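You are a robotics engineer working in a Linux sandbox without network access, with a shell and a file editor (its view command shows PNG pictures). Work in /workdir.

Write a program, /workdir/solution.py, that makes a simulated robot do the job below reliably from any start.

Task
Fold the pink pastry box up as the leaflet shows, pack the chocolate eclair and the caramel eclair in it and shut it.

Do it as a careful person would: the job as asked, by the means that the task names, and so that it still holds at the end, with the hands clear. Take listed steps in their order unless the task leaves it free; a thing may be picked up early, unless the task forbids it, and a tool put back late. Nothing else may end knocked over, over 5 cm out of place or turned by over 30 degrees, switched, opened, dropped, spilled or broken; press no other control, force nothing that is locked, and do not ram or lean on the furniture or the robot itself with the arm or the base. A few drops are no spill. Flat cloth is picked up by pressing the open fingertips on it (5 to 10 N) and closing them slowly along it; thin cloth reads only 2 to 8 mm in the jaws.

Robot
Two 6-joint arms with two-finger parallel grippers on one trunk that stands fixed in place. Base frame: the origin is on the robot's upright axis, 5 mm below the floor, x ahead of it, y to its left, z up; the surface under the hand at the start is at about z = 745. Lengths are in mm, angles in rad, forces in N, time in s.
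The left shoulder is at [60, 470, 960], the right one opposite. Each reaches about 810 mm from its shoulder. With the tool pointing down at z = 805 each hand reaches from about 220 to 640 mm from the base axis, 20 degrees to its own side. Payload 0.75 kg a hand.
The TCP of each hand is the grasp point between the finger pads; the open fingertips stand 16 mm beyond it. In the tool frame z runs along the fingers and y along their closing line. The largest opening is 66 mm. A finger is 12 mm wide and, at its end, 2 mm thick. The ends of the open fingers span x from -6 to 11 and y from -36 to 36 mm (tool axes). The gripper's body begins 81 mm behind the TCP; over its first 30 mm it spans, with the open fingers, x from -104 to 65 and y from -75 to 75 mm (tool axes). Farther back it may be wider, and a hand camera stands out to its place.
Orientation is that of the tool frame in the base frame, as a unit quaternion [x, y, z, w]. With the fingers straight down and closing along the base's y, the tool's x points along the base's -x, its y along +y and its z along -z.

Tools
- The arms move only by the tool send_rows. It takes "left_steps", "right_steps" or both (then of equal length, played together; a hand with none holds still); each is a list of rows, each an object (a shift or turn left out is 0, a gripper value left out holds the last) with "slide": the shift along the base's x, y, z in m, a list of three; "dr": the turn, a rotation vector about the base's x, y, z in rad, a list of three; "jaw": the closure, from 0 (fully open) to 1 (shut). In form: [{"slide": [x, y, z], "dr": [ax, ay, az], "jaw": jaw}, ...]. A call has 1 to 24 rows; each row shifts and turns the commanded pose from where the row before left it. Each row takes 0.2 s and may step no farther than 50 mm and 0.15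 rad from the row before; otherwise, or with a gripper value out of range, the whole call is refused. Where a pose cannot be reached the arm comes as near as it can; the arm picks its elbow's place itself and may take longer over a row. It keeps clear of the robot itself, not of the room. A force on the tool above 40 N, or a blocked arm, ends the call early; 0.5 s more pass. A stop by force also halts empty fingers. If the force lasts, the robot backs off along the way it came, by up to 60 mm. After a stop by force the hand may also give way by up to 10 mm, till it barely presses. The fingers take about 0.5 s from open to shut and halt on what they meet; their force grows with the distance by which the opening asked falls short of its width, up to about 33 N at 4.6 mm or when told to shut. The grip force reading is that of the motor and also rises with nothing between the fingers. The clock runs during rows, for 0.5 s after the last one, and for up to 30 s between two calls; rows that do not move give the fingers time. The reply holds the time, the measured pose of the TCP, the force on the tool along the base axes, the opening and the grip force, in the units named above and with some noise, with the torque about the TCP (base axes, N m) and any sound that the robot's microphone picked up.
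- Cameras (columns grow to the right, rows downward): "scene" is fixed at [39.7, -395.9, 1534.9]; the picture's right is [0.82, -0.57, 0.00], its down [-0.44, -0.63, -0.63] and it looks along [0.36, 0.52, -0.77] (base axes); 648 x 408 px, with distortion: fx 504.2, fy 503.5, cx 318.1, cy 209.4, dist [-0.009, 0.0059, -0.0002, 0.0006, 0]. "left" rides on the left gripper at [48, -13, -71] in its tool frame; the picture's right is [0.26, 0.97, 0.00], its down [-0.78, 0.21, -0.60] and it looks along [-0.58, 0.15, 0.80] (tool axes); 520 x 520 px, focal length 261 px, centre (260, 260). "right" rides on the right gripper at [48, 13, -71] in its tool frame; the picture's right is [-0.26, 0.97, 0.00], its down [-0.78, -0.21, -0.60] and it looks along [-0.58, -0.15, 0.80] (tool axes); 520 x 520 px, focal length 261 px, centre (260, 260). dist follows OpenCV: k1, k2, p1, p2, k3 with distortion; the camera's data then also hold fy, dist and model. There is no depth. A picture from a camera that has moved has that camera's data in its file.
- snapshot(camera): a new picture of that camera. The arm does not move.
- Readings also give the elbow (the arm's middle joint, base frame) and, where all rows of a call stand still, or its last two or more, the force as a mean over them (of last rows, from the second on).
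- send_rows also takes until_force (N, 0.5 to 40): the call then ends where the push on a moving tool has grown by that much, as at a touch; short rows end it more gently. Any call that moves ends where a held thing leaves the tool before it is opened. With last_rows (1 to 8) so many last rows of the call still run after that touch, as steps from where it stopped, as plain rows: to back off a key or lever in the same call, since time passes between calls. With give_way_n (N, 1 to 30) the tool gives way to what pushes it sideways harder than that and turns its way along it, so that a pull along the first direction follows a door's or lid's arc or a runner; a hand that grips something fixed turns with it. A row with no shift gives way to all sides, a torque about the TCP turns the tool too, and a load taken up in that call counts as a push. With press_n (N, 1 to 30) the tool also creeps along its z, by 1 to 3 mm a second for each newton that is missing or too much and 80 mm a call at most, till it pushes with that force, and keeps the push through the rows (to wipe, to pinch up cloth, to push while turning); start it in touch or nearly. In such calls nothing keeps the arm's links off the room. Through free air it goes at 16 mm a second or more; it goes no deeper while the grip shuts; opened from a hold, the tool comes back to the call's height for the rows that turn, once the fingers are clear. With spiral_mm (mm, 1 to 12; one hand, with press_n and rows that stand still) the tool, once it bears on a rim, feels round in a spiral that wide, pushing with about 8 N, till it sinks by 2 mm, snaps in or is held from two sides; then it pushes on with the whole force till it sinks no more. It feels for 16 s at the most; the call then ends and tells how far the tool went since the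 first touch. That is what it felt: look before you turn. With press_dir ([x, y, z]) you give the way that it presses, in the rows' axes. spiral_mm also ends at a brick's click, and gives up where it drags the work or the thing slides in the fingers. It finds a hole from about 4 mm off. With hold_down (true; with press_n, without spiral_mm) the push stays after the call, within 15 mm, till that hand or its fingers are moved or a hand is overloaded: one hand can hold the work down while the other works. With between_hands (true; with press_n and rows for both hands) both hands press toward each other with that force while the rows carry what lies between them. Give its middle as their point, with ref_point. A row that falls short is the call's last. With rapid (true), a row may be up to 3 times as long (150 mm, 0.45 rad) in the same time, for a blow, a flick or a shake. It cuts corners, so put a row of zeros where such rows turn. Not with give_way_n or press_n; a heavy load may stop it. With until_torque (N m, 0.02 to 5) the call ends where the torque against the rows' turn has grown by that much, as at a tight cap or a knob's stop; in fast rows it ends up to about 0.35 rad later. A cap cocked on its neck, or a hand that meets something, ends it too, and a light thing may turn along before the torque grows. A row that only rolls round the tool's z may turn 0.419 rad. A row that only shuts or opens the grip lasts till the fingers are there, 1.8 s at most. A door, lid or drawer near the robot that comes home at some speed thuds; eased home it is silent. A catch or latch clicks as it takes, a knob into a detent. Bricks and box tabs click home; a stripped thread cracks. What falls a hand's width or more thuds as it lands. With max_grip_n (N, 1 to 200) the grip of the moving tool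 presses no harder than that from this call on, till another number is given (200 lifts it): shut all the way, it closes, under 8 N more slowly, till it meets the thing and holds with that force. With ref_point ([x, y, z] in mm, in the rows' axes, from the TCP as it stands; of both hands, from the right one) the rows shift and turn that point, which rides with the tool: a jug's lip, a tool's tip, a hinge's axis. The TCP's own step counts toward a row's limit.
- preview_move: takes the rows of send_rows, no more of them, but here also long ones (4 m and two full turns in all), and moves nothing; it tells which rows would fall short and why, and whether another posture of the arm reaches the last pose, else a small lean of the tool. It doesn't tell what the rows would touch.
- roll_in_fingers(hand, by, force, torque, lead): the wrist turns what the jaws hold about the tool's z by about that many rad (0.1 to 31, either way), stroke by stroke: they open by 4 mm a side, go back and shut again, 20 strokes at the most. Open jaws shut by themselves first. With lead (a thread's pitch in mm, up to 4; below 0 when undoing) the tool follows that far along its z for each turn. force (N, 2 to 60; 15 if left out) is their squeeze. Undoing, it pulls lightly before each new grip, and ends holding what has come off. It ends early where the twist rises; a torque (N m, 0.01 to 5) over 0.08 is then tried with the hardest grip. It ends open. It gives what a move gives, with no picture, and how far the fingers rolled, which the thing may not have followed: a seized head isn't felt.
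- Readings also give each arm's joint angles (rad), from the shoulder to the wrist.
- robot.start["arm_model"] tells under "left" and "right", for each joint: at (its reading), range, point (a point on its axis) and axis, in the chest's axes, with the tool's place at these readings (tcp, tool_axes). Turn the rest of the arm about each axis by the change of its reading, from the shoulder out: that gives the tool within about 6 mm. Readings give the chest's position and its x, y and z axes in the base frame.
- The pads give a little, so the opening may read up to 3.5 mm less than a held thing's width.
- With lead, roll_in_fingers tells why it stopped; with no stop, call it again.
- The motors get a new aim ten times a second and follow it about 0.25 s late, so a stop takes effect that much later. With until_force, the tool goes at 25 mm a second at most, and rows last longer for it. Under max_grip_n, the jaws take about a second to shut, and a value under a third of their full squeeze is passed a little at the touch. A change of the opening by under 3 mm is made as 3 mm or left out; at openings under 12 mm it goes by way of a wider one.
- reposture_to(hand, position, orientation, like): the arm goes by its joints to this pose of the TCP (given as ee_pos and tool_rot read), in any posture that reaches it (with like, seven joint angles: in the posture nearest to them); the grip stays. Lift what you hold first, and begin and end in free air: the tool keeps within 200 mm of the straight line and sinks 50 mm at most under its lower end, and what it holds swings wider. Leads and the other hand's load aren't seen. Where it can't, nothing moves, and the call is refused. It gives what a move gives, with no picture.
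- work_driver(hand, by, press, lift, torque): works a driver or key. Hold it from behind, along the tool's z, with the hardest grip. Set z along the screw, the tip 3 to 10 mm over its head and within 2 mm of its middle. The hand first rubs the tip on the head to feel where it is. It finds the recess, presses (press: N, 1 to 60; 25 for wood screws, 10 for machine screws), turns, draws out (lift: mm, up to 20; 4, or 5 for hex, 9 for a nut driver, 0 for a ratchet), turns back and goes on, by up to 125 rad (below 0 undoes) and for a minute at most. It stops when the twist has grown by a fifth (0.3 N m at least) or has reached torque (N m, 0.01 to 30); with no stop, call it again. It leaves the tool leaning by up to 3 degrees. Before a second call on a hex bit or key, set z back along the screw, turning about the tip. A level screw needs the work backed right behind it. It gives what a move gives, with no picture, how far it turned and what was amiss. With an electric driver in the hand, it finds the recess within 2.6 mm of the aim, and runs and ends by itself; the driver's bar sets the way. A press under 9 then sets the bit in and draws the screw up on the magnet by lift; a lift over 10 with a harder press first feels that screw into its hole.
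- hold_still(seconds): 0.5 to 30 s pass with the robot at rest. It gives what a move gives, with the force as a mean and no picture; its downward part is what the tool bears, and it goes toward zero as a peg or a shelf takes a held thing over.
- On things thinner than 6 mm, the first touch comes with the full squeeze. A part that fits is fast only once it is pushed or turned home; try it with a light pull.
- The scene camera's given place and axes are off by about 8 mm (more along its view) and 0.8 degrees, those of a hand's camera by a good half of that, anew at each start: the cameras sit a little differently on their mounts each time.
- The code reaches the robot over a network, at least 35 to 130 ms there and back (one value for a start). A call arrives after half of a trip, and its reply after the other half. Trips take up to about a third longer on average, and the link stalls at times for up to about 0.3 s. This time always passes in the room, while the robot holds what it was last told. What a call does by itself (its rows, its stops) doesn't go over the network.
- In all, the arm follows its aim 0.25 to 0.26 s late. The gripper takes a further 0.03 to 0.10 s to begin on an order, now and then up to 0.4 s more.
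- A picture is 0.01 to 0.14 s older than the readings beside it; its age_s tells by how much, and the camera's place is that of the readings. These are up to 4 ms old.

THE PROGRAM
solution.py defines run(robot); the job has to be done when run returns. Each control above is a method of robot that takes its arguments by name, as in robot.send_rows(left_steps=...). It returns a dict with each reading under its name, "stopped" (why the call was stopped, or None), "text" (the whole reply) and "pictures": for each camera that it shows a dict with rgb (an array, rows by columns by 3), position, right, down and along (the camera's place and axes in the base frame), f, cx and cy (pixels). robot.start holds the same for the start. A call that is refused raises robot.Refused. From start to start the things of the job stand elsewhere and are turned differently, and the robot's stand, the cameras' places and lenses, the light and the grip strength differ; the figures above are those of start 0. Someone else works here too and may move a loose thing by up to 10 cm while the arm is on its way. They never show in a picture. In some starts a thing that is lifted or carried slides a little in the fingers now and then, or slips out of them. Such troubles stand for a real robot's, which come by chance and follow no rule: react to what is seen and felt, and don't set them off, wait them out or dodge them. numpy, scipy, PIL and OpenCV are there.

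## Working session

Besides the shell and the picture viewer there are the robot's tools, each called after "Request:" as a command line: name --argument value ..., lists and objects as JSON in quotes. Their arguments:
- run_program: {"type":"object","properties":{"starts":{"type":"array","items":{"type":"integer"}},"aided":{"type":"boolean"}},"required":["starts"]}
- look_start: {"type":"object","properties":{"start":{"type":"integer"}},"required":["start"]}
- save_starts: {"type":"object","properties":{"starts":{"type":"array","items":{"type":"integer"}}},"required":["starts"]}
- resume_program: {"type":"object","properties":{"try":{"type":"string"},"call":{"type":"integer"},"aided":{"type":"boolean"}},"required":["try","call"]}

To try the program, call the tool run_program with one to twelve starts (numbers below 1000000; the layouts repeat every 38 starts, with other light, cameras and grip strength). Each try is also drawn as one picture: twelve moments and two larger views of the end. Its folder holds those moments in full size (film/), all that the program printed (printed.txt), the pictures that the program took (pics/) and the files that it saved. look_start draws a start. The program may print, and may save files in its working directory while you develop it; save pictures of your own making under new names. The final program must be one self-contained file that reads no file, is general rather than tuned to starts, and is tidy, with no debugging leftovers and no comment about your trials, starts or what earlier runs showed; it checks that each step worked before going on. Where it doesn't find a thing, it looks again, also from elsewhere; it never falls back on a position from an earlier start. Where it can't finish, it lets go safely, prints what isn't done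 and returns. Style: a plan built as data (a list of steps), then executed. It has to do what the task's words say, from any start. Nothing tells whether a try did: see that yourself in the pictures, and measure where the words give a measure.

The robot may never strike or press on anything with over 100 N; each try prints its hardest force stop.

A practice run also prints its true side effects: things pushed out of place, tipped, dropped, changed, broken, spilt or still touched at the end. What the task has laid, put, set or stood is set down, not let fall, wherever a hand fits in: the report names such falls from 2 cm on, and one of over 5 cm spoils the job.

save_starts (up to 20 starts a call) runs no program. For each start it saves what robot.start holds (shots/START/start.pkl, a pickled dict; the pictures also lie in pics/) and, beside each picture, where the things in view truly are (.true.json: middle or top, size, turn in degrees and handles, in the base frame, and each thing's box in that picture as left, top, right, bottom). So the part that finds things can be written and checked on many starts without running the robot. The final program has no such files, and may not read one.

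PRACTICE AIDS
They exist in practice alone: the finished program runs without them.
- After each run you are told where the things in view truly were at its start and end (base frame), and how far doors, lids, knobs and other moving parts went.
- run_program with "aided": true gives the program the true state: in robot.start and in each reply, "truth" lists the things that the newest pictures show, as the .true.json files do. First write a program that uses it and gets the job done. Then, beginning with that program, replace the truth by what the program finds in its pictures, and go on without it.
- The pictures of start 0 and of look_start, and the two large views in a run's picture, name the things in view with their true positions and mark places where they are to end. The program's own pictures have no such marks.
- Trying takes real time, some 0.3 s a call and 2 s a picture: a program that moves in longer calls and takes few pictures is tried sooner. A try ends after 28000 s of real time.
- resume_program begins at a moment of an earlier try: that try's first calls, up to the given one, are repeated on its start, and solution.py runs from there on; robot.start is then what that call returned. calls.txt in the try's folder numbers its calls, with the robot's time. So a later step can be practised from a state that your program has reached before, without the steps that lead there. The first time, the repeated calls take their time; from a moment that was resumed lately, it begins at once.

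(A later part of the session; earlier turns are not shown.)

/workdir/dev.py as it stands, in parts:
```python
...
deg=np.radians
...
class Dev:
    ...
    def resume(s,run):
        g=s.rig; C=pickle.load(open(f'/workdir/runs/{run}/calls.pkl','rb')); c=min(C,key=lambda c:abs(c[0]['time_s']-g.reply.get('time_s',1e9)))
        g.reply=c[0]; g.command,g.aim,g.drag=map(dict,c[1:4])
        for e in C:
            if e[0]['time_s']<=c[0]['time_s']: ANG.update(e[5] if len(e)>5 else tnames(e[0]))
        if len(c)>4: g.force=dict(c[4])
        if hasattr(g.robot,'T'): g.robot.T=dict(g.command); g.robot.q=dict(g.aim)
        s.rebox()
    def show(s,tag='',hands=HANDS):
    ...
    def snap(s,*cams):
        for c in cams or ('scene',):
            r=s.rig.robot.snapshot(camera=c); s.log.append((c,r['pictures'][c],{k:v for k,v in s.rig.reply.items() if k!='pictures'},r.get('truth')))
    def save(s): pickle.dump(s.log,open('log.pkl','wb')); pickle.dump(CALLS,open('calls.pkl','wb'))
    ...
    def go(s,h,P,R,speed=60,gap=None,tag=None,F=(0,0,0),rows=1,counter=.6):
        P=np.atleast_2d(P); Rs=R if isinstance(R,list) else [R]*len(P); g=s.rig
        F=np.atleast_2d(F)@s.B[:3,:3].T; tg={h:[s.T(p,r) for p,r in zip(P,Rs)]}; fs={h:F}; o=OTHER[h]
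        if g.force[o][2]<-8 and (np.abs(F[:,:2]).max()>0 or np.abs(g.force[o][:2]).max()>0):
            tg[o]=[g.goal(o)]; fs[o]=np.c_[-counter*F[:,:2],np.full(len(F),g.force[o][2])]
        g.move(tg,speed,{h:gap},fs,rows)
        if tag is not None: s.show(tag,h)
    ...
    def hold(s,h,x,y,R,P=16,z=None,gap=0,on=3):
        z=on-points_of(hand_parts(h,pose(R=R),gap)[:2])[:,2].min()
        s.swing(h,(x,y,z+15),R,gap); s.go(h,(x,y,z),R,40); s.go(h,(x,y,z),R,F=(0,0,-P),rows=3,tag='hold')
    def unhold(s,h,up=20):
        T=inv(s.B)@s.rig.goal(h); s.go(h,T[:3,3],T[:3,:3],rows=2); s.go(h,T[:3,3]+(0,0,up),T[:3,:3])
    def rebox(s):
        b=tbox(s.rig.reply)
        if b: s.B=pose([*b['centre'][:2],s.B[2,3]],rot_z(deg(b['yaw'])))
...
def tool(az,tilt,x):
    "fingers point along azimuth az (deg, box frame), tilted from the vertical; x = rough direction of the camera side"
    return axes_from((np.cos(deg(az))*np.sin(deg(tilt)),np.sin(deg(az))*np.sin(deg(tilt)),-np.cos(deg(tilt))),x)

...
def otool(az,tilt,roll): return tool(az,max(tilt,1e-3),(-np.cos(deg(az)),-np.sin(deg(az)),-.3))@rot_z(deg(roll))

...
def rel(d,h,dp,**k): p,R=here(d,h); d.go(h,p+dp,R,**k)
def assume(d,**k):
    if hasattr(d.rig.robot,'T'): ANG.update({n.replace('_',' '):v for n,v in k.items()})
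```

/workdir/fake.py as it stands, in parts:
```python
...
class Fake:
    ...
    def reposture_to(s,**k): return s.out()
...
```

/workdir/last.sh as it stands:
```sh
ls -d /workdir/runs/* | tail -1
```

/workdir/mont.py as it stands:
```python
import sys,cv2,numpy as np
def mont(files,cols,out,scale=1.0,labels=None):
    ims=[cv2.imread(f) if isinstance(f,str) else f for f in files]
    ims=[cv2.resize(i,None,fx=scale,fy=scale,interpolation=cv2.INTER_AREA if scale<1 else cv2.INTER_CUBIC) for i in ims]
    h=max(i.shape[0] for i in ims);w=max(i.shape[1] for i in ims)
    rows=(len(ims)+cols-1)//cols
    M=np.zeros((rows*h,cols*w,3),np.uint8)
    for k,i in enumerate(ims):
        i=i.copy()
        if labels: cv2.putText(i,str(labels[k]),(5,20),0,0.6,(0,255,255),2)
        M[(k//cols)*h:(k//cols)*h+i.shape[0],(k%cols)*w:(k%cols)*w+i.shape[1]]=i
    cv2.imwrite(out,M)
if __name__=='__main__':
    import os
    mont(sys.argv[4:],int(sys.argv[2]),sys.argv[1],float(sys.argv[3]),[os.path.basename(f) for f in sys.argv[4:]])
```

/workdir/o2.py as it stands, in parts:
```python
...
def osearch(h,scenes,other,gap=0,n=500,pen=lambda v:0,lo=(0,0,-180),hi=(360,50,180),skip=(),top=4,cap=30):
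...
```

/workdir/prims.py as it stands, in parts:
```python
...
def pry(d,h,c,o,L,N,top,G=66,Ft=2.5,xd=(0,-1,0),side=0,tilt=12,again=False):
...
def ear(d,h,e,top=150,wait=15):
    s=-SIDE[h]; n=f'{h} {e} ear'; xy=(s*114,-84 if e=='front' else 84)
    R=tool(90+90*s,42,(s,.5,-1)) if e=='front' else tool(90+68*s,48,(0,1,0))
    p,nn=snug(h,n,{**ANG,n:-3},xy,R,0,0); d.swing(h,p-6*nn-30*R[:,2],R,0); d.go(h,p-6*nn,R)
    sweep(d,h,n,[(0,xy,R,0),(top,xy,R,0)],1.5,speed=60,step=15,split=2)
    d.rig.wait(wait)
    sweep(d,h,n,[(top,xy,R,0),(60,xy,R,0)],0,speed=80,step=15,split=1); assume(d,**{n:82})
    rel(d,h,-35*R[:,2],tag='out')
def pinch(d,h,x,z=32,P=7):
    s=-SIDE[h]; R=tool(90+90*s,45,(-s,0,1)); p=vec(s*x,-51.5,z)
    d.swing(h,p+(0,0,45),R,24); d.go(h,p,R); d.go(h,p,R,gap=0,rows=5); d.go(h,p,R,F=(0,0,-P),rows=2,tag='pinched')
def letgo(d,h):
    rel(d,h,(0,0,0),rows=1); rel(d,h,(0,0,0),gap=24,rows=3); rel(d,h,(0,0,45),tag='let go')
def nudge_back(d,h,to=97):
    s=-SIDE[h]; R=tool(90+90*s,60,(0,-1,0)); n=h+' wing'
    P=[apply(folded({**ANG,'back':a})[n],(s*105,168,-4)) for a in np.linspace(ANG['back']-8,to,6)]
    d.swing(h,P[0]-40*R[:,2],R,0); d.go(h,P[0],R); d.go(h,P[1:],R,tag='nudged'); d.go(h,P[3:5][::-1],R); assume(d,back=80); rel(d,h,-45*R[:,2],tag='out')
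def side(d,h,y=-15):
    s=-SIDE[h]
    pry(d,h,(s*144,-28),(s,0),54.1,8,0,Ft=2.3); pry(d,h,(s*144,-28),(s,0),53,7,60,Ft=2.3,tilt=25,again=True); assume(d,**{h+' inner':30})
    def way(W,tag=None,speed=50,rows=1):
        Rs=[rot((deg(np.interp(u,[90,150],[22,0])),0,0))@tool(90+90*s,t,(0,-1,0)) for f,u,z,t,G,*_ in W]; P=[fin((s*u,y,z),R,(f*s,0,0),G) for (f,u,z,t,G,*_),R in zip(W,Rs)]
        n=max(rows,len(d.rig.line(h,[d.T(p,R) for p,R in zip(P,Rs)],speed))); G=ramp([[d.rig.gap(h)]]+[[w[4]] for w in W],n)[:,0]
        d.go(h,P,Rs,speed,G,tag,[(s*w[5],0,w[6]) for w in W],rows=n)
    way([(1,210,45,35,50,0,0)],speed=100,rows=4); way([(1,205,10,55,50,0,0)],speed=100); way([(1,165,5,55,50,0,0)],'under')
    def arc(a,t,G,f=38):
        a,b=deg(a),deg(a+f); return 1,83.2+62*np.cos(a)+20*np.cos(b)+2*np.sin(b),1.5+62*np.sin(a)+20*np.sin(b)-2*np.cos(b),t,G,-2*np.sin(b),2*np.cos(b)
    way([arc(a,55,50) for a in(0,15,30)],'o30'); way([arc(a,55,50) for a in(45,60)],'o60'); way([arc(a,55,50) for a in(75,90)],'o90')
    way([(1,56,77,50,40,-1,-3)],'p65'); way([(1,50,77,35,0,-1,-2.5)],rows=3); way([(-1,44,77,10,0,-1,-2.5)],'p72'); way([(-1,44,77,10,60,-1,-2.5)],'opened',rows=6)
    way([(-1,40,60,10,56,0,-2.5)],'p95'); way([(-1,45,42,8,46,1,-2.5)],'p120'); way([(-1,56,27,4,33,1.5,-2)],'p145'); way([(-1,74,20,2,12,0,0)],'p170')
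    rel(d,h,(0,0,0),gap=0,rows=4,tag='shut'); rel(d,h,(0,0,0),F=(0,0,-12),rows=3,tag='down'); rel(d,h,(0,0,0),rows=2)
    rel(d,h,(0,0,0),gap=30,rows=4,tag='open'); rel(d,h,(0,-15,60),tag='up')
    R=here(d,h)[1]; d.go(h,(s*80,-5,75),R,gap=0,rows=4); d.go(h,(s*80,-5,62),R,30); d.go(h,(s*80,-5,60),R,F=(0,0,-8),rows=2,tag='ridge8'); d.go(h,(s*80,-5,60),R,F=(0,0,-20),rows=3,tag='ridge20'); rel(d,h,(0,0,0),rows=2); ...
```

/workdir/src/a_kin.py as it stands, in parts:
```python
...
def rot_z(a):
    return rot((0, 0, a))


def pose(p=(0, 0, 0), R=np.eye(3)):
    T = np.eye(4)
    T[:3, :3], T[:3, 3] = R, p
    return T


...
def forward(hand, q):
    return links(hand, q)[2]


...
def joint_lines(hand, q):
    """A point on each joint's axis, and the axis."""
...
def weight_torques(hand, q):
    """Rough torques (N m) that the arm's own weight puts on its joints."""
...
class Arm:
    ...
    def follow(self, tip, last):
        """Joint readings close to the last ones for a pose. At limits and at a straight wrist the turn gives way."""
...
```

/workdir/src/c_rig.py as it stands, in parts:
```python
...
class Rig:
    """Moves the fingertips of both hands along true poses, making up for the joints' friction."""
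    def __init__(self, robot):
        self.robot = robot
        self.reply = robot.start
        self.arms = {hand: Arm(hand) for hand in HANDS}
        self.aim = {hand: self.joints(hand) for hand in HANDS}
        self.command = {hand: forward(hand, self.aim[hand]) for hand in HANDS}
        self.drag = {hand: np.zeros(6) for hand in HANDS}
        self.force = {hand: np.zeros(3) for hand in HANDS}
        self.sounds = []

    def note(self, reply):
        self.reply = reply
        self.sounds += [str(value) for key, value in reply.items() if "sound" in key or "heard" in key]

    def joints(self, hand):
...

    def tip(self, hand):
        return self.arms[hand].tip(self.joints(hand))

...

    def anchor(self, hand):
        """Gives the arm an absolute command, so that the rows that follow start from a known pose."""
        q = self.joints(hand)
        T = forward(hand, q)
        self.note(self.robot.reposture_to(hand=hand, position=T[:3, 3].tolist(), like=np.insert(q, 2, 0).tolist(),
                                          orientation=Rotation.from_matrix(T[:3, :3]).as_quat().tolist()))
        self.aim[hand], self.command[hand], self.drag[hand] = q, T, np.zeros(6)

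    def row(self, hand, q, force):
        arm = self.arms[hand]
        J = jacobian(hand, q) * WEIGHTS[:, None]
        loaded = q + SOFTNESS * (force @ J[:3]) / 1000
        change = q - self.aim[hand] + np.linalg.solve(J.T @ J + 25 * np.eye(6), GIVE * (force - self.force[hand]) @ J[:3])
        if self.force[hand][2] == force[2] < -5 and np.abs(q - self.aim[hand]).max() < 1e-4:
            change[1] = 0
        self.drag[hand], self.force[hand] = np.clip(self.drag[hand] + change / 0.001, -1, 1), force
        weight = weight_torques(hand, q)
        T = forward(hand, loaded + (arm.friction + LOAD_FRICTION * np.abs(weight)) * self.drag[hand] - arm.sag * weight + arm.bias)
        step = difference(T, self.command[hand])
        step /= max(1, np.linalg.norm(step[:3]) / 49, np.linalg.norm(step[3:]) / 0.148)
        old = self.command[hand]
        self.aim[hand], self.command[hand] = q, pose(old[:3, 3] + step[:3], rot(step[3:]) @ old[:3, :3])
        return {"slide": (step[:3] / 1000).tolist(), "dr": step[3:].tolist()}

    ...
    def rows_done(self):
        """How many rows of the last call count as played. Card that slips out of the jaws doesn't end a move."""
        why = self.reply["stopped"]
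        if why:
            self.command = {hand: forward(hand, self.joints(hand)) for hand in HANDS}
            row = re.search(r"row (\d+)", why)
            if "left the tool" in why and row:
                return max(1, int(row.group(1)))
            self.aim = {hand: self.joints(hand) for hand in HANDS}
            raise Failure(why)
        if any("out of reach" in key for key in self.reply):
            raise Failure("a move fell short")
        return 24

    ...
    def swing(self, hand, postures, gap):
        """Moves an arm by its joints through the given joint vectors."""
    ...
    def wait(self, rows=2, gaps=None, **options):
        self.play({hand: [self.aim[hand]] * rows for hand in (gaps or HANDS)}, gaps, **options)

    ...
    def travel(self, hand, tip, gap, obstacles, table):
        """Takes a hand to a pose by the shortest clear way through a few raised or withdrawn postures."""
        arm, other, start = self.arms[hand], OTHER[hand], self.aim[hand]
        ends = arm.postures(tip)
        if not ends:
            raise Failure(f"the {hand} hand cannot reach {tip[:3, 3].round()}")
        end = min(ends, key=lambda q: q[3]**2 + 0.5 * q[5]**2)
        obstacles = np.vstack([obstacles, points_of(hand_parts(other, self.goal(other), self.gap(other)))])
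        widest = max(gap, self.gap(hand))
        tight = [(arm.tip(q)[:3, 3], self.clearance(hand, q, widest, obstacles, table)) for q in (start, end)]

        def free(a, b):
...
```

```bash
cd /workdir && grep -n " 23[4-8]\." runs/031*/calls.txt | cut -c1-40; python3 - <<'E'
s=open('src/c_rig.py').read()
s=s.replace("""            self.command = {hand: forward(hand, self.joints(hand)) for hand in HANDS}
""","""            self.command = {hand: forward(hand, self.commanded(hand)) for hand in HANDS}
""")
s=s.replace("""    def tip(self, hand):""","""    def commanded(self, hand):
        \"\"\"The joint angles that the motors must be aiming at, judged by the force that they report.\"\"\"
        arm, q = self.arms[hand], self.joints(hand)
        points, axes = joint_lines(hand, q)
        torques = (np.cross(axes, self.reply[hand + "_ee_pos"] - points) @ self.reply[hand + "_ft_force"] / 1000
                   + axes @ self.reply[hand + "_moment"])
        return q - SOFTNESS * torques - arm.sag * weight_torques(hand, q) + arm.bias

    def tip(self, hand):""",1)
open('src/c_rig.py','w').write(s)
E
cat > soft.py <<'E'
from dev import *
import collections
D=collections.defaultdict(list)
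for f in sorted(glob.glob('runs/0*/calls.pkl')):
    st=int(f.split('start')[1].split('/')[0]); C=pickle.load(open(f,'rb'))
    if int(f[5:8])<int(sys.argv[1]): continue
    for c in C[2:]:
        if c[0]['stopped'] or any('out of reach' in k for k in c[0]): break
        for h in HANDS:
            g=Rig.__new__(Rig); g.reply=r=c[0]; q=g.joints(h); qc=Arm(h).follow(c[1][h]@TIP,c[2][h])[0]; qc=Arm(h).follow(c[1][h]@TIP,qc)[0]
            P,A=joint_lines(h,q); t=np.cross(A,r[h+'_ee_pos']-P)@r[h+'_ft_force']/1000+A@r[h+'_moment']
            if abs(q[4])>.3: D[st,h].append((qc-q,t,weight_torques(h,q)))
for k,v in D.items():
    e,t,w=map(np.array,zip(*v)); print(k,len(e))
    if k[0]==7: continue
    for j in range(6):
        A=np.c_[-t[:,j],-w[:,j],np.ones(len(e))]; y=e[:,j]*1000
        x=least_squares(lambda x:np.r_[A@x-y,.02*x],np.zeros(3),loss='soft_l1').x; print('  ',j,x,'res',np.percentile(np.abs(A@x-y),[50,90]))
E
python3 soft.py 18
```

```text
134:134 235.0 s send_rows
135:135 236.0 s send_rows
136:136 237.0 s send_rows
137:137 238.2 s send_rows
(36, 'left') 443
   0 [6.51 0.   0.98] res [3.61 8.14]
   1 [ 11.3   -0.48 -18.95] res [ 8.63 19.39]
   2 [ 3.77  0.82 -1.51] res [2.46 6.18]
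   3 [10.32 25.58  0.02] res [ 4.08 11.25]
   4 [ 2.47  9.5  -2.2 ] res [3.94 8.92]
   5 [31.54 86.13  0.95] res [ 4.1  12.21]
(36, 'right') 490
   0 [ 5.99  0.   -0.35] res [1.77 4.33]
   1 [4.21 2.14 4.55] res [2.16 5.42]
   2 [ 2.46  1.54 -0.02] res [1.05 4.07]
   3 [ 18.4  -87.77  15.09] res [ 2.51 13.85]
   4 [6.71 9.39 0.72] res [0.97 2.64]
   5 [ 60.7  159.19  -2.24] res [ 3.77 12.36]
(4, 'left') 39
   0 [ 6.56  0.   -0.52] res [2.4  9.61]
   1 [  4.3   -0.75 -16.09] res [ 4.04 27.55]
   2 [ 4.57 -1.51 -7.88] res [3.22 7.23]
   3 [ 8.18 16.42  1.7 ] res [ 3.09 15.73]
   4 [2.6  2.11 1.19] res [4.64 7.42]
   5 [27.25 56.97  0.32] res [2.68 9.08]
(4, 'right') 26
   0 [3.46 0.   1.32] res [1.09 4.63]
   1 [  4.23  -6.85 -57.75] res [0.74 2.76]
   2 [  3.24  -3.22 -11.26] res [0.47 3.03]
   3 [4.49 1.69 1.7 ] res [ 2.74 10.99]
   4 [ 6.57 26.97 -9.87] res [1.08 3.84]
   5 [  42.08 -148.05   -7.  ] res [1.24 8.83]
(7, 'left') 39
(7, 'right') 25
```

```bash
cd /workdir && python3 - <<'E'
s=open('src/c_rig.py').read()
a=s.index("    def commanded("); b=s.index("    def tip(self, hand):")
s=s[:a]+s[b:]
s=s.replace("""            self.command = {hand: forward(hand, self.commanded(hand)) for hand in HANDS}
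""","""            self.command = {hand: self.resting_command(hand) for hand in HANDS}
            self.adrift = set(HANDS)
""")
a=s.index("    def anchor("); b=s.index("    def row(")
s=s[:a]+'''    def resting_command(self, hand):
        q = self.joints(hand)
        return forward(hand, q - 0.75 * self.arms[hand].sag * weight_torques(hand, q))

    def anchor(self, hand):
        """Gives the arm an absolute command, so that the rows that follow start from a known pose."""
        q, T = self.joints(hand), self.resting_command(hand)
        self.note(self.robot.reposture_to(hand=hand, position=T[:3, 3].tolist(), like=np.insert(q, 2, 0).tolist(),
                                          orientation=Rotation.from_matrix(T[:3, :3]).as_quat().tolist()))
        self.aim[hand], self.command[hand], self.drag[hand] = q, T, np.zeros(6)
        self.adrift.discard(hand)

'''+s[b:]
s=s.replace("        self.sounds = []\n","        self.adrift = set(HANDS)\n        self.sounds = []\n",1)
s=s.replace("""        arm, other, start = self.arms[hand], OTHER[hand], self.aim[hand]
""","""        if hand in self.adrift:
            self.anchor(hand)
        arm, other, start = self.arms[hand], OTHER[hand], self.aim[hand]
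""")
open('src/c_rig.py','w').write(s)
s=open('dev.py').read()
s=s.replace("        g.reply=c[0]; g.command","        g.adrift=set(); g.reply=c[0]; g.command")
open('dev.py','w').write(s)
s=open('prims.py').read()
a=s.index("    def way("); b=s.index("    way([(1,210")
body=s[a:b]
s=s[:a]+"    way=lambda *a,**k:sideway(d,h,y,*a,**k)\n"+s[b:]
s+='\n'.join(l[4:] for l in body.split('\n')).replace("def way(W,tag=None,speed=50,rows=1):","def sideway(d,h,y,W,tag=None,speed=50,rows=1):\n    s=-SIDE[h]")
open('prims.py','w').write(s)
E
cat > solution.py <<'E'
import sys; sys.path.insert(0,'/workdir')
from prims import *
def run(robot):
  d=Dev(robot,36); g=d.rig; h,Rt='left','right'
  try:
    d.resume('031_start36'); way=lambda *a,**k:sideway(d,h,-12,*a,**k)
    way([(-1,50,46,5,40,1,-2.5)],'p120')
    way([(-1,68,54,0,20,0,-3)],'near'); way([(-1,68,52,0,19,0,-14)],'press',rows=3)
    way([(-1,71,46,-5,14,0,-14)],'c1',20); way([(-1,73.5,40,-5,10,0,-14)],'c2',20); way([(-1,76,32,-3,7,0,-14)],'c3',20)
    rel(d,h,(0,0,0),gap=0,rows=4,F=(0,0,-14),tag='shut'); rel(d,h,(0,0,0),rows=2)
    rel(d,h,(0,0,0),gap=24,rows=4,tag='open')
    d.snap('scene',h,Rt)
  finally: d.save()
E
python3 fake.py 36 236.0 | tail -3
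```

```text
last: open t=245 l[-82.6 -15.1 29.7] e[-3.1 -3 -2.4] F[0 1 0] g24
```

Request:
resume_program --try "031_start36" --call 135 --aided true

```text
start 36: the program ran to its end; ended at 248 s after 12 calls; force stops 0; side effects: pastry box front is still touched; pastry box left inner is still touched; pastry box right front ear is still touched; picture: runs/032_start36/film.png
truly, at the start (base frame, mm): pink pastry box middle [356.0, 6.0, 735.0], turned -98.0 degrees; chocolate eclair middle [464.0, -342.0, 750.0], turned 168.0 degrees; pink pastry box inside top [360.0, 6.0, 736.0], turned -98.0 degrees; caramel eclair middle [477.0, -267.0, 750.0], turned 172.0 degrees; pink pastry box front wall middle [278.0, 16.0, 735.0], turned to 0.0 degrees (shut 90.0, open 0.0); pink pastry box back wall middle [435.0, -4.0, 735.0], turned to -0.0 degrees (shut 90.0, open 0.0); pink pastry box left outer wall middle [371.0, 116.0, 735.0], turned to -0.0 degrees (shut 90.0, open 0.0); pink pastry box left front ear middle [293.0, 118.0, 735.0], turned to -0.0 degrees (shut 90.0, open 0.0); pink pastry box left back ear middle [447.0, 97.0, 735.0], turned to 0.0 degrees (shut 90.0, open 0.0); pink pastry box right outer wall middle [341.0, -104.0, 735.0], turned to -0.0 degrees (shut 90.0, open 0.0); pink pastry box left wall top middle [375.0, 147.0, 735.0], turned to -0.0 degrees (shut 90.0, open 0.0); pink pastry box right front ear middle [266.0, -85.0, 735.0], turned to -0.0 degrees (shut 90.0, open 0.0); pink pastry box right back ear middle [420.0, -106.0, 735.0], turned to 0.0 degrees (shut 90.0, open 0.0); pink pastry box right wall top middle [337.0, -135.0, 735.0], turned to -0.0 degrees (shut 90.0, open 0.0); pink pastry box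 left inner wall middle [379.0, 176.0, 735.0], turned to -0.0 degrees (shut 90.0, open 0.0); pink pastry box lid middle [511.0, -15.0, 735.0], turned to -0.0 degrees (shut 90.0, open 0.0)
truly, at the end (base frame, mm): pink pastry box middle [373.0, 40.0, 735.0], turned -95.0 degrees; chocolate eclair middle [464.0, -342.0, 750.0], turned 168.0 degrees; pink pastry box inside top [377.0, 39.0, 736.0], turned -95.0 degrees; caramel eclair middle [477.0, -267.0, 750.0], turned 172.0 degrees; pink pastry box left wall top middle [380.0, 121.0, 792.0], turned to 57.8 degrees (shut 90.0, open 0.0); pink pastry box left front ear middle [350.0, 122.0, 761.0], turned to 89.4 degrees (shut 90.0, open 0.0); pink pastry box left inner wall middle [379.0, 110.0, 768.0], turned to 104.6 degrees (shut 90.0, open 0.0); pink pastry box left outer wall middle [380.0, 123.0, 763.0], turned to 89.0 degrees (shut 90.0, open 0.0); pink pastry box front wall middle [321.0, 44.0, 762.0], turned to 89.1 degrees (shut 90.0, open 0.0); pink pastry box right front ear middle [336.0, -39.0, 761.0], turned to 85.1 degrees (shut 90.0, open 0.0); pink pastry box right outer wall middle [363.0, -71.0, 735.0], turned to 0.4 degrees (shut 90.0, open 0.0); pink pastry box right back ear middle [400.0, -48.0, 764.0], turned to 76.0 degrees (shut 90.0, open 0.0); pink pastry box left lid wing middle [442.0, 125.0, 840.0], turned to 20.9 degrees (shut 90.0, open 0.0); pink pastry box back wall middle [429.0, 35.0, 762.0], turned to 80.2 degrees (shut 90.0, open 0.0); pink pastry box right wall top middle [361.0, -102.0, 735.0], turned to 0.2 degrees (shut 90.0, open 0.0); pink pastry box lid middle [441.0, 34.0, 838.0], turned to 1.0 degrees (shut 90.0, open 0.0)
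truly, parts that move: pink pastry box front wall turns from 90 (shut) to 0 (open) degrees: 0 at the start, 0 to 89.2 on the way, 89.1 at the end; pink pastry box back wall turns from 90 (shut) to 0 (open) degrees: -0 at the start, -0 to 92.7 on the way, 80.2 at the end; pink pastry box left outer wall turns from 90 (shut) to 0 (open) degrees: -0 at the start, -0 to 90.6 on the way, 89 at the end; pink pastry box left front ear turns from 90 (shut) to 0 (open) degrees: -0 at the start, -0 to 92.2 on the way, 89.4 at the end; pink pastry box left back ear turns from 90 (shut) to 0 (open) degrees: 0 at the start, 0 to 93.2 on the way, 89.2 at the end; pink pastry box right outer wall turns from 90 (shut) to 0 (open) degrees: -0 at the start, -0 to 0.6 on the way, 0.4 at the end; pink pastry box left wall top turns from 90 (shut) to 0 (open) degrees: -0 at the start, -0 to 73.9 on the way, 57.8 at the end; pink pastry box right front ear turns from 90 (shut) to 0 (open) degrees: -0 at the start, -0 to 86 on the way, 85.1 at the end
```

```bash
cd /workdir && D=$(./last.sh); cat $D/out.txt; tail -4 $D/calls.txt | cut -c1-50; python3 mont.py v/a.png 2 0.9 $(ls $D/pics/*.png | tail -2)
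```

```text
p120 t=237 l[-70.3 -12 44.3] e[-0.4 -0.6 -0.1] F[-2 -4 4] g40 box[0 0 2] -95/0 B=78 F=89 lbe=88 lfe=89 li=49 lo=87 lt=74 lw=21 rbe=76 rfe=86
  REPLY stopped in row 2 (left hand) : the held thing left the tool; the commanded pose is now the measured one
near t=239 l[-77.2 -13.4 54.1] e[0.8 -1.4 0.1] F[-0 -1 2] g19 li=66 lt=67
press t=240 l[-77 -14.1 45.5] e[0.5 -2.1 -6.5] F[1 -0 7] g18 li=82 lt=70
  REPLY stopped in row 2 (left hand) : the held thing left the tool; the commanded pose is now the measured one
c1 t=242 l[-78.7 -16.4 38.1] e[-0.7 -4.2 -8.4] F[-1 -1 3] g15 li=105 lo=89 lt=64
c2 t=243 l[-79.2 -16 36.9] e[-0.7 -3.8 -3.5] F[0 -2 15] g10 lbe=91 li=112
c3 t=244 l[-79.7 -14.2 30.7] e[-0.2 -2.1 -1.5] F[0 -3 19] g9 li=117
shut t=245 l[-79.7 -14.1 30.5] e[-0.2 -2 -1.7] F[0 -5 20] g8
open t=248 l[-78.7 -13.6 33.2] e[0.8 -1.6 1 ] F[6 2 -3] g24 B=80 li=105 lt=58
144 247.8 s send_rows
145 247.9 s snapshot
146 247.9 s snapshot
147 248.0 s snapshot
```

```bash
cd /workdir && cat > o3.py <<'E'
from o2 import *
A={'front':88,'back':80,'left wing':20,'left outer':90,'left top':90,'left inner':90,**{f'{h} {e} ear':88 for h in HANDS for e in('front','back')}}
for lean,y in((22,-15),):
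  other=[pose((-80,y,16),rot((deg(lean),0,0))@tool(0,3,(0,-1,0)))]
  osearch('right',[(vec(-80,22,61),A)],other,skip=('left top','left inner','left outer','left back ear'),lo=(120,30,-180),hi=(220,80,180),cap=40)
E
python3 o3.py
```

```text
[175.  65. -52.] hands*.6/body/fing+20/table [ 4.  1. 32. 35.] reach 48 x [ 0.33  0.76 -0.56]
[167.  68. -80.] hands*.6/body/fing+20/table [ 2.  3. 43. 23.] reach 36 x [ 0.28  0.95 -0.16]
[173.  64. -58.] hands*.6/body/fing+20/table [ 2.  2. 34. 35.] reach 43 x [ 0.34  0.81 -0.48]
[ 166.   61. -118.] hands*.6/body/fing+20/table [ 1.  3. 40. 39.] reach 29 x [-0.    0.91  0.41]
```

View /workdir/v/a.png

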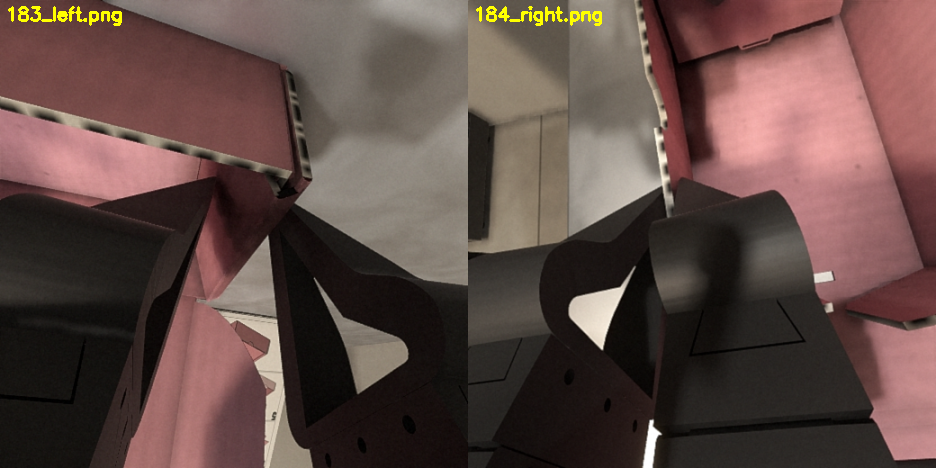

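```bash
cd /workdir
cat >> prims.py <<'E'
def back(d,place):
    g=d.rig; L,Rt='left','right'
    d.swing(L,(-140,160,60),tool(0,12,(0,-1,0)),66)
    d.hold(Rt,45,155,tool(150,42,(1,-1,0))); d.rebox(); d.snap(L)
    pry(d,L,(-71.9,165),(-1,0),45.8,9,45,Ft=3); assume(d,left_wing=18)
    G=44; R0=tool(0,55,(0,1,0)); sd=np.sign(R0[2,1]); f=lambda p,R:np.array(p)+R[:,1]*sd*G/2
    d.swing(L,f((-140,168,22),R0),R0,G)
    d.unhold(Rt); d.hold(Rt,30,-10,tool(150,48,(1,-1,0))); d.rebox()
    d.go(L,[f((-128,168,3),R0),f((-85,168,3),R0)],R0,tag='under')
    d.go(L,f((-62,168,10),R0),R0,30,F=(1,0,1),tag='in')
    RR=lambda a:rot((deg(a),0,0))@tool(-np.interp(a,[0,90],[0,22]),np.interp(a,[0,70],[55,90]),(0,1,0))
    at=lambda a,off=0,x=-52,r=120:vec(x,51.5+r*np.cos(deg(a))+off*np.sin(deg(a)),1.5+r*np.sin(deg(a))-off*np.cos(deg(a)))
    A=np.arange(10,101,10); d.go(L,[f(at(a,2),RR(a)) for a in A],[RR(a) for a in A],60,F=[(0,-2*np.sin(a),2*np.cos(a)) for a in deg(A)],tag='b100')
    d.go(L,at(100),RR(100),gap=np.linspace(G,0,7)[1:],rows=6,tag='pinch'); assume(d,back=100,left_wing=5)
    d.unhold(Rt,15); rel(d,Rt,(130,-20,50),speed=120)
    rel(d,L,(0,0,2)); d.B=pose((*place[:2],d.B[2,3]),rot_z(deg(place[2]))); d.go(L,at(100)+(0,0,2),RR(100),tag='carried')
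    d.go(L,at(100),RR(100),F=(0,0,-5),rows=2); A=np.arange(110,141,10); d.go(L,[at(a) for a in A],[RR(a) for a in A],60,F=[(0,-1.5,-4)]*4,tag='b140'); assume(d,back=140)
    R=tool(180,45,(0,1,0)); d.swing(Rt,at(140,25,35,80),R,0); d.go(Rt,at(140,5,35,80),R,F=(0,-1,-2),tag='over')
    rel(d,L,(0,0,0),gap=24,rows=3); rel(d,L,-95*RR(140)[:,2],speed=100,tag='out')
    A=(150,160,168); d.go(Rt,[at(a,5,35,80) for a in A],R,F=(0,0,-3),tag='flat'); g.wait(24); d.show('held',Rt)
    A=np.arange(160,84,-15); d.go(Rt,[at(a,5,35,80) for a in A],[tool(np.interp(a,[85,160],[215,180]),np.interp(a,[85,160],[65,45]),(0,1,0)) for a in A],80,tag='eased'); assume(d,back=92)
    rel(d,Rt,(110,0,10),speed=120,tag='out'); d.rebox()
def front(d):
    g=d.rig; L,Rt='left','right'
    d.hold(Rt,30,-15,otool(178,41,-90),P=16); d.rebox()
    pry(d,L,(-80,-72),(-1,0),47.3,7,40,Ft=1.5,side=(0,1,0)); assume(d,left_front_ear=18); d.rebox()
    G=40; R0=tool(0,55,(0,-1,0)); sd=np.sign(R0[2,1]); f=lambda p,R,G=G:np.array(p)+R[:,1]*sd*G/2
    d.go(L,f((-140,-88,20),R0),R0,100,gap=G)
    d.go(L,[f((-132,-88,3),R0),f((-92,-88,3),R0)],R0,tag='under')
    d.go(L,[f((-84,-88,7),R0),f((-66,-88,9),R0)],R0,30,F=(2,0,3),tag='in')
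    A=np.arange(20,91,10); Rs=[tool(0,np.interp(a,[10,90],[55,45]),(0,-1,0))@rot_z(-deg(np.interp(a,[10,90],[0,90]))) for a in A]
    d.go(L,[f((-62,-51.5-r*np.cos(a)-1.5*np.sin(a),1.5+r*np.sin(a)-1.5*np.cos(a)),R) for a,R,r in zip(deg(A),Rs,np.interp(A,[20,90],[38,33]))],Rs,50,F=[(0,4*np.sin(a),4*np.cos(a)) for a in deg(A)],tag=f'f{A[-1]}')
    d.go(L,(-62,-51.5,34.5),Rs[-1],gap=np.linspace(G,0,7)[1:],rows=6,F=[(0,4,0),(0,4,0),(0,0,0)],tag='pinch')
    rel(d,L,(0,0,0),F=(0,0,-6),rows=3,tag='press'); assume(d,front=88)
    d.unhold(Rt,30); d.rebox()
E
cat > solution.py <<'E'
import sys; sys.path.insert(0,'/workdir')
from prims import *
def run(robot):
  d=Dev(robot); g=d.rig; L,Rt='left','right'
  try:
    d.swing(Rt,(200,0,150),tool(160,35,(0,-1,0)),0)
    back(d,(385,50,-90)); front(d)
    ear(d,Rt,'back'); ear(d,Rt,'front'); d.rebox()
    pinch(d,Rt,24); letgo(d,L); d.rebox()
    ear(d,L,'front'); ear(d,L,'back'); nudge_back(d,L); side(d,L); letgo(d,Rt); g.wait(20); d.show('alone'); d.snap('scene',L,Rt)
  finally: d.save()
E
python3 fake.py 36 | tail -20
```

```text
last: carried t=46 l[-51.7 31.1 126.3] e[0.3 0.5 4.6] F[0 1 0] g0Traceback (most recent call last):
  File "/workdir/fake.py", line 22, in <module>
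    try: runpy.run_path('/workdir/solution.py')['run'](Fake(st))
         ~~~~~~~~~~~~~~~~~~~~~~~~~~~~~~~~~~~~~~~~~~~~~^^^^^^^^^^
  File "/workdir/solution.py", line 7, in run
    back(d,(385,50,-90)); front(d)
    ~~~~^^^^^^^^^^^^^^^^
  File "/workdir/prims.py", line 70, in back
    d.go(L,at(100),RR(100),F=(0,0,-5),rows=2); A=np.arange(110,141,10); d.go(L,[at(a) for a in A],[RR(a) for a in A],60,F=[(0,-1.5,-4)]*4,tag='b140'); assume(d,back=140)
                                                                        ~~~~^^^^^^^^^^^^^^^^^^^^^^^^^^^^^^^^^^^^^^^^^^^^^^^^^^^^^^^^^^^^^^^^^^^^^^^^^
  File "/workdir/dev.py", line 51, in go
    g.move(tg,speed,{h:gap},fs,rows)
    ~~~~~~^^^^^^^^^^^^^^^^^^^^^^^^^^
  File "/workdir/src/c_rig.py", line 136, in move
    count = max(rows, *(len(self.line(hand, poses, speed)) for hand, poses in targets.items()))
  File "/workdir/src/c_rig.py", line 136, in <genexpr>
    count = max(rows, *(len(self.line(hand, poses, speed)) for hand, poses in targets.items()))
                            ~~~~~~~~~^^^^^^^^^^^^^^^^^^^^
  File "/workdir/src/c_rig.py", line 131, in line
    raise Failure(f"the {hand} hand cannot reach {T[:3, 3].round()}")
dev.Failure: the left hand cannot reach [362. 102. 828.]
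```

```bash
cd /workdir && ls -la && wc -l *.py src/*.py
```

```text
total 900
drwxr-xr-x  9 agent agent   4096 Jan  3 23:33 .
drwxr-xr-x 22 root  root    4096 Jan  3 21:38 ..
drwxr-xr-x  2 agent agent   4096 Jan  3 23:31 __pycache__
-rw-r--r--  1 agent agent   3122 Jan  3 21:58 cal.pkl
-rw-r--r--  1 agent agent   7869 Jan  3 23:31 dev.py
-rw-r--r--  1 agent agent   3985 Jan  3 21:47 dev0.py
-rw-r--r--  1 agent agent   1643 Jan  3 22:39 exp_back.py
-rw-r--r--  1 agent agent    334 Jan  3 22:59 exp_ears.py
-rw-r--r--  1 agent agent   1273 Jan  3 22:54 exp_front.py
-rw-r--r--  1 agent agent    276 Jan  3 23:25 exp_side.py
-rw-r--r--  1 agent agent   1754 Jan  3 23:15 fake.py
-rw-r--r--  1 agent agent   3913 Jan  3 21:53 fing.pkl
-rw-r--r--  1 agent agent   4248 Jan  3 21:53 fing.py
-rw-r--r--  1 agent agent 727673 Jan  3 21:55 flat.pkl
-rw-r--r--  1 agent agent   4728 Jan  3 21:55 flat.py
-rw-r--r--  1 agent agent   2067 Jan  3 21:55 flat2.py
-rw-r--r--  1 agent agent   1067 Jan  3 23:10 fric.py
-rw-r--r--  1 agent agent   1378 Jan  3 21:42 geo.py
-rw-r--r--  1 agent agent    982 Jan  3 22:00 gm.py
-rw-r--r--  1 agent agent   1770 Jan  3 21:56 ident.py
-rw-r--r--  1 agent agent   1487 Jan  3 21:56 ident2.py
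-rw-r--r--  1 agent agent    913 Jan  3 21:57 ident3.py
-rw-r--r--  1 agent agent   3162 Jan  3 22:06 ids.pkl
-rw-r--r--  1 agent agent    459 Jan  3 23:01 jq.py
-rw-r--r--  1 agent agent    943 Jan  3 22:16 kp.py
-rwxr-xr-x  1 agent agent     32 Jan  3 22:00 last.sh
-rw-r--r--  1 agent agent   1195 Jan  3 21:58 mkcal.py
-rw-r--r--  1 agent agent    789 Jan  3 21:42 mont.py
-rw-r--r--  1 agent agent    580 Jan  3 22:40 o1.py
-rw-r--r--  1 agent agent   1837 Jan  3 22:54 o2.py
-rw-r--r--  1 agent agent    404 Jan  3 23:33 o3.py
-rw-r--r--  1 agent agent   1778 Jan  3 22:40 opt.py
drwxr-xr-x  2 agent agent   4096 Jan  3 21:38 pics
-rw-r--r--  1 agent agent   7175 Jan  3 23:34 prims.py
-rw-r--r--  1 agent agent   1048 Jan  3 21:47 rect.py
drwxr-xr-x 38 agent agent   4096 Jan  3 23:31 runs
drwxr-xr-x 40 agent agent   4096 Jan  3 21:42 shots
-rw-r--r--  1 agent agent   1003 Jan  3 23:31 soft.py
-rw-r--r--  1 agent agent    460 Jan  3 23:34 solution.py
drwxr-xr-x  2 agent agent   4096 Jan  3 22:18 src
drwxr-xr-x  3 agent agent   4096 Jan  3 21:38 start0
-rw-r--r--  1 agent agent    626 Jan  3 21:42 summ.py
drwxr-xr-x  2 agent agent   4096 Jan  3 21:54 v
  125 dev.py
   73 dev0.py
   25 exp_back.py
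   10 exp_ears.py
   20 exp_front.py
    8 exp_side.py
   24 fake.py
   70 fing.py
   59 flat.py
   38 flat2.py
   17 fric.py
   23 geo.py
   18 gm.py
   28 ident.py
   25 ident2.py
   16 ident3.py
   11 jq.py
   15 kp.py
   16 mkcal.py
   15 mont.py
    9 o1.py
   28 o2.py
    5 o3.py
   29 opt.py
   88 prims.py
   21 rect.py
   18 soft.py
   11 solution.py
   15 summ.py
  207 src/a_kin.py
   49 src/b_shape.py
   57 src/b_tbox.py
  198 src/c_rig.py
 1371 total
```

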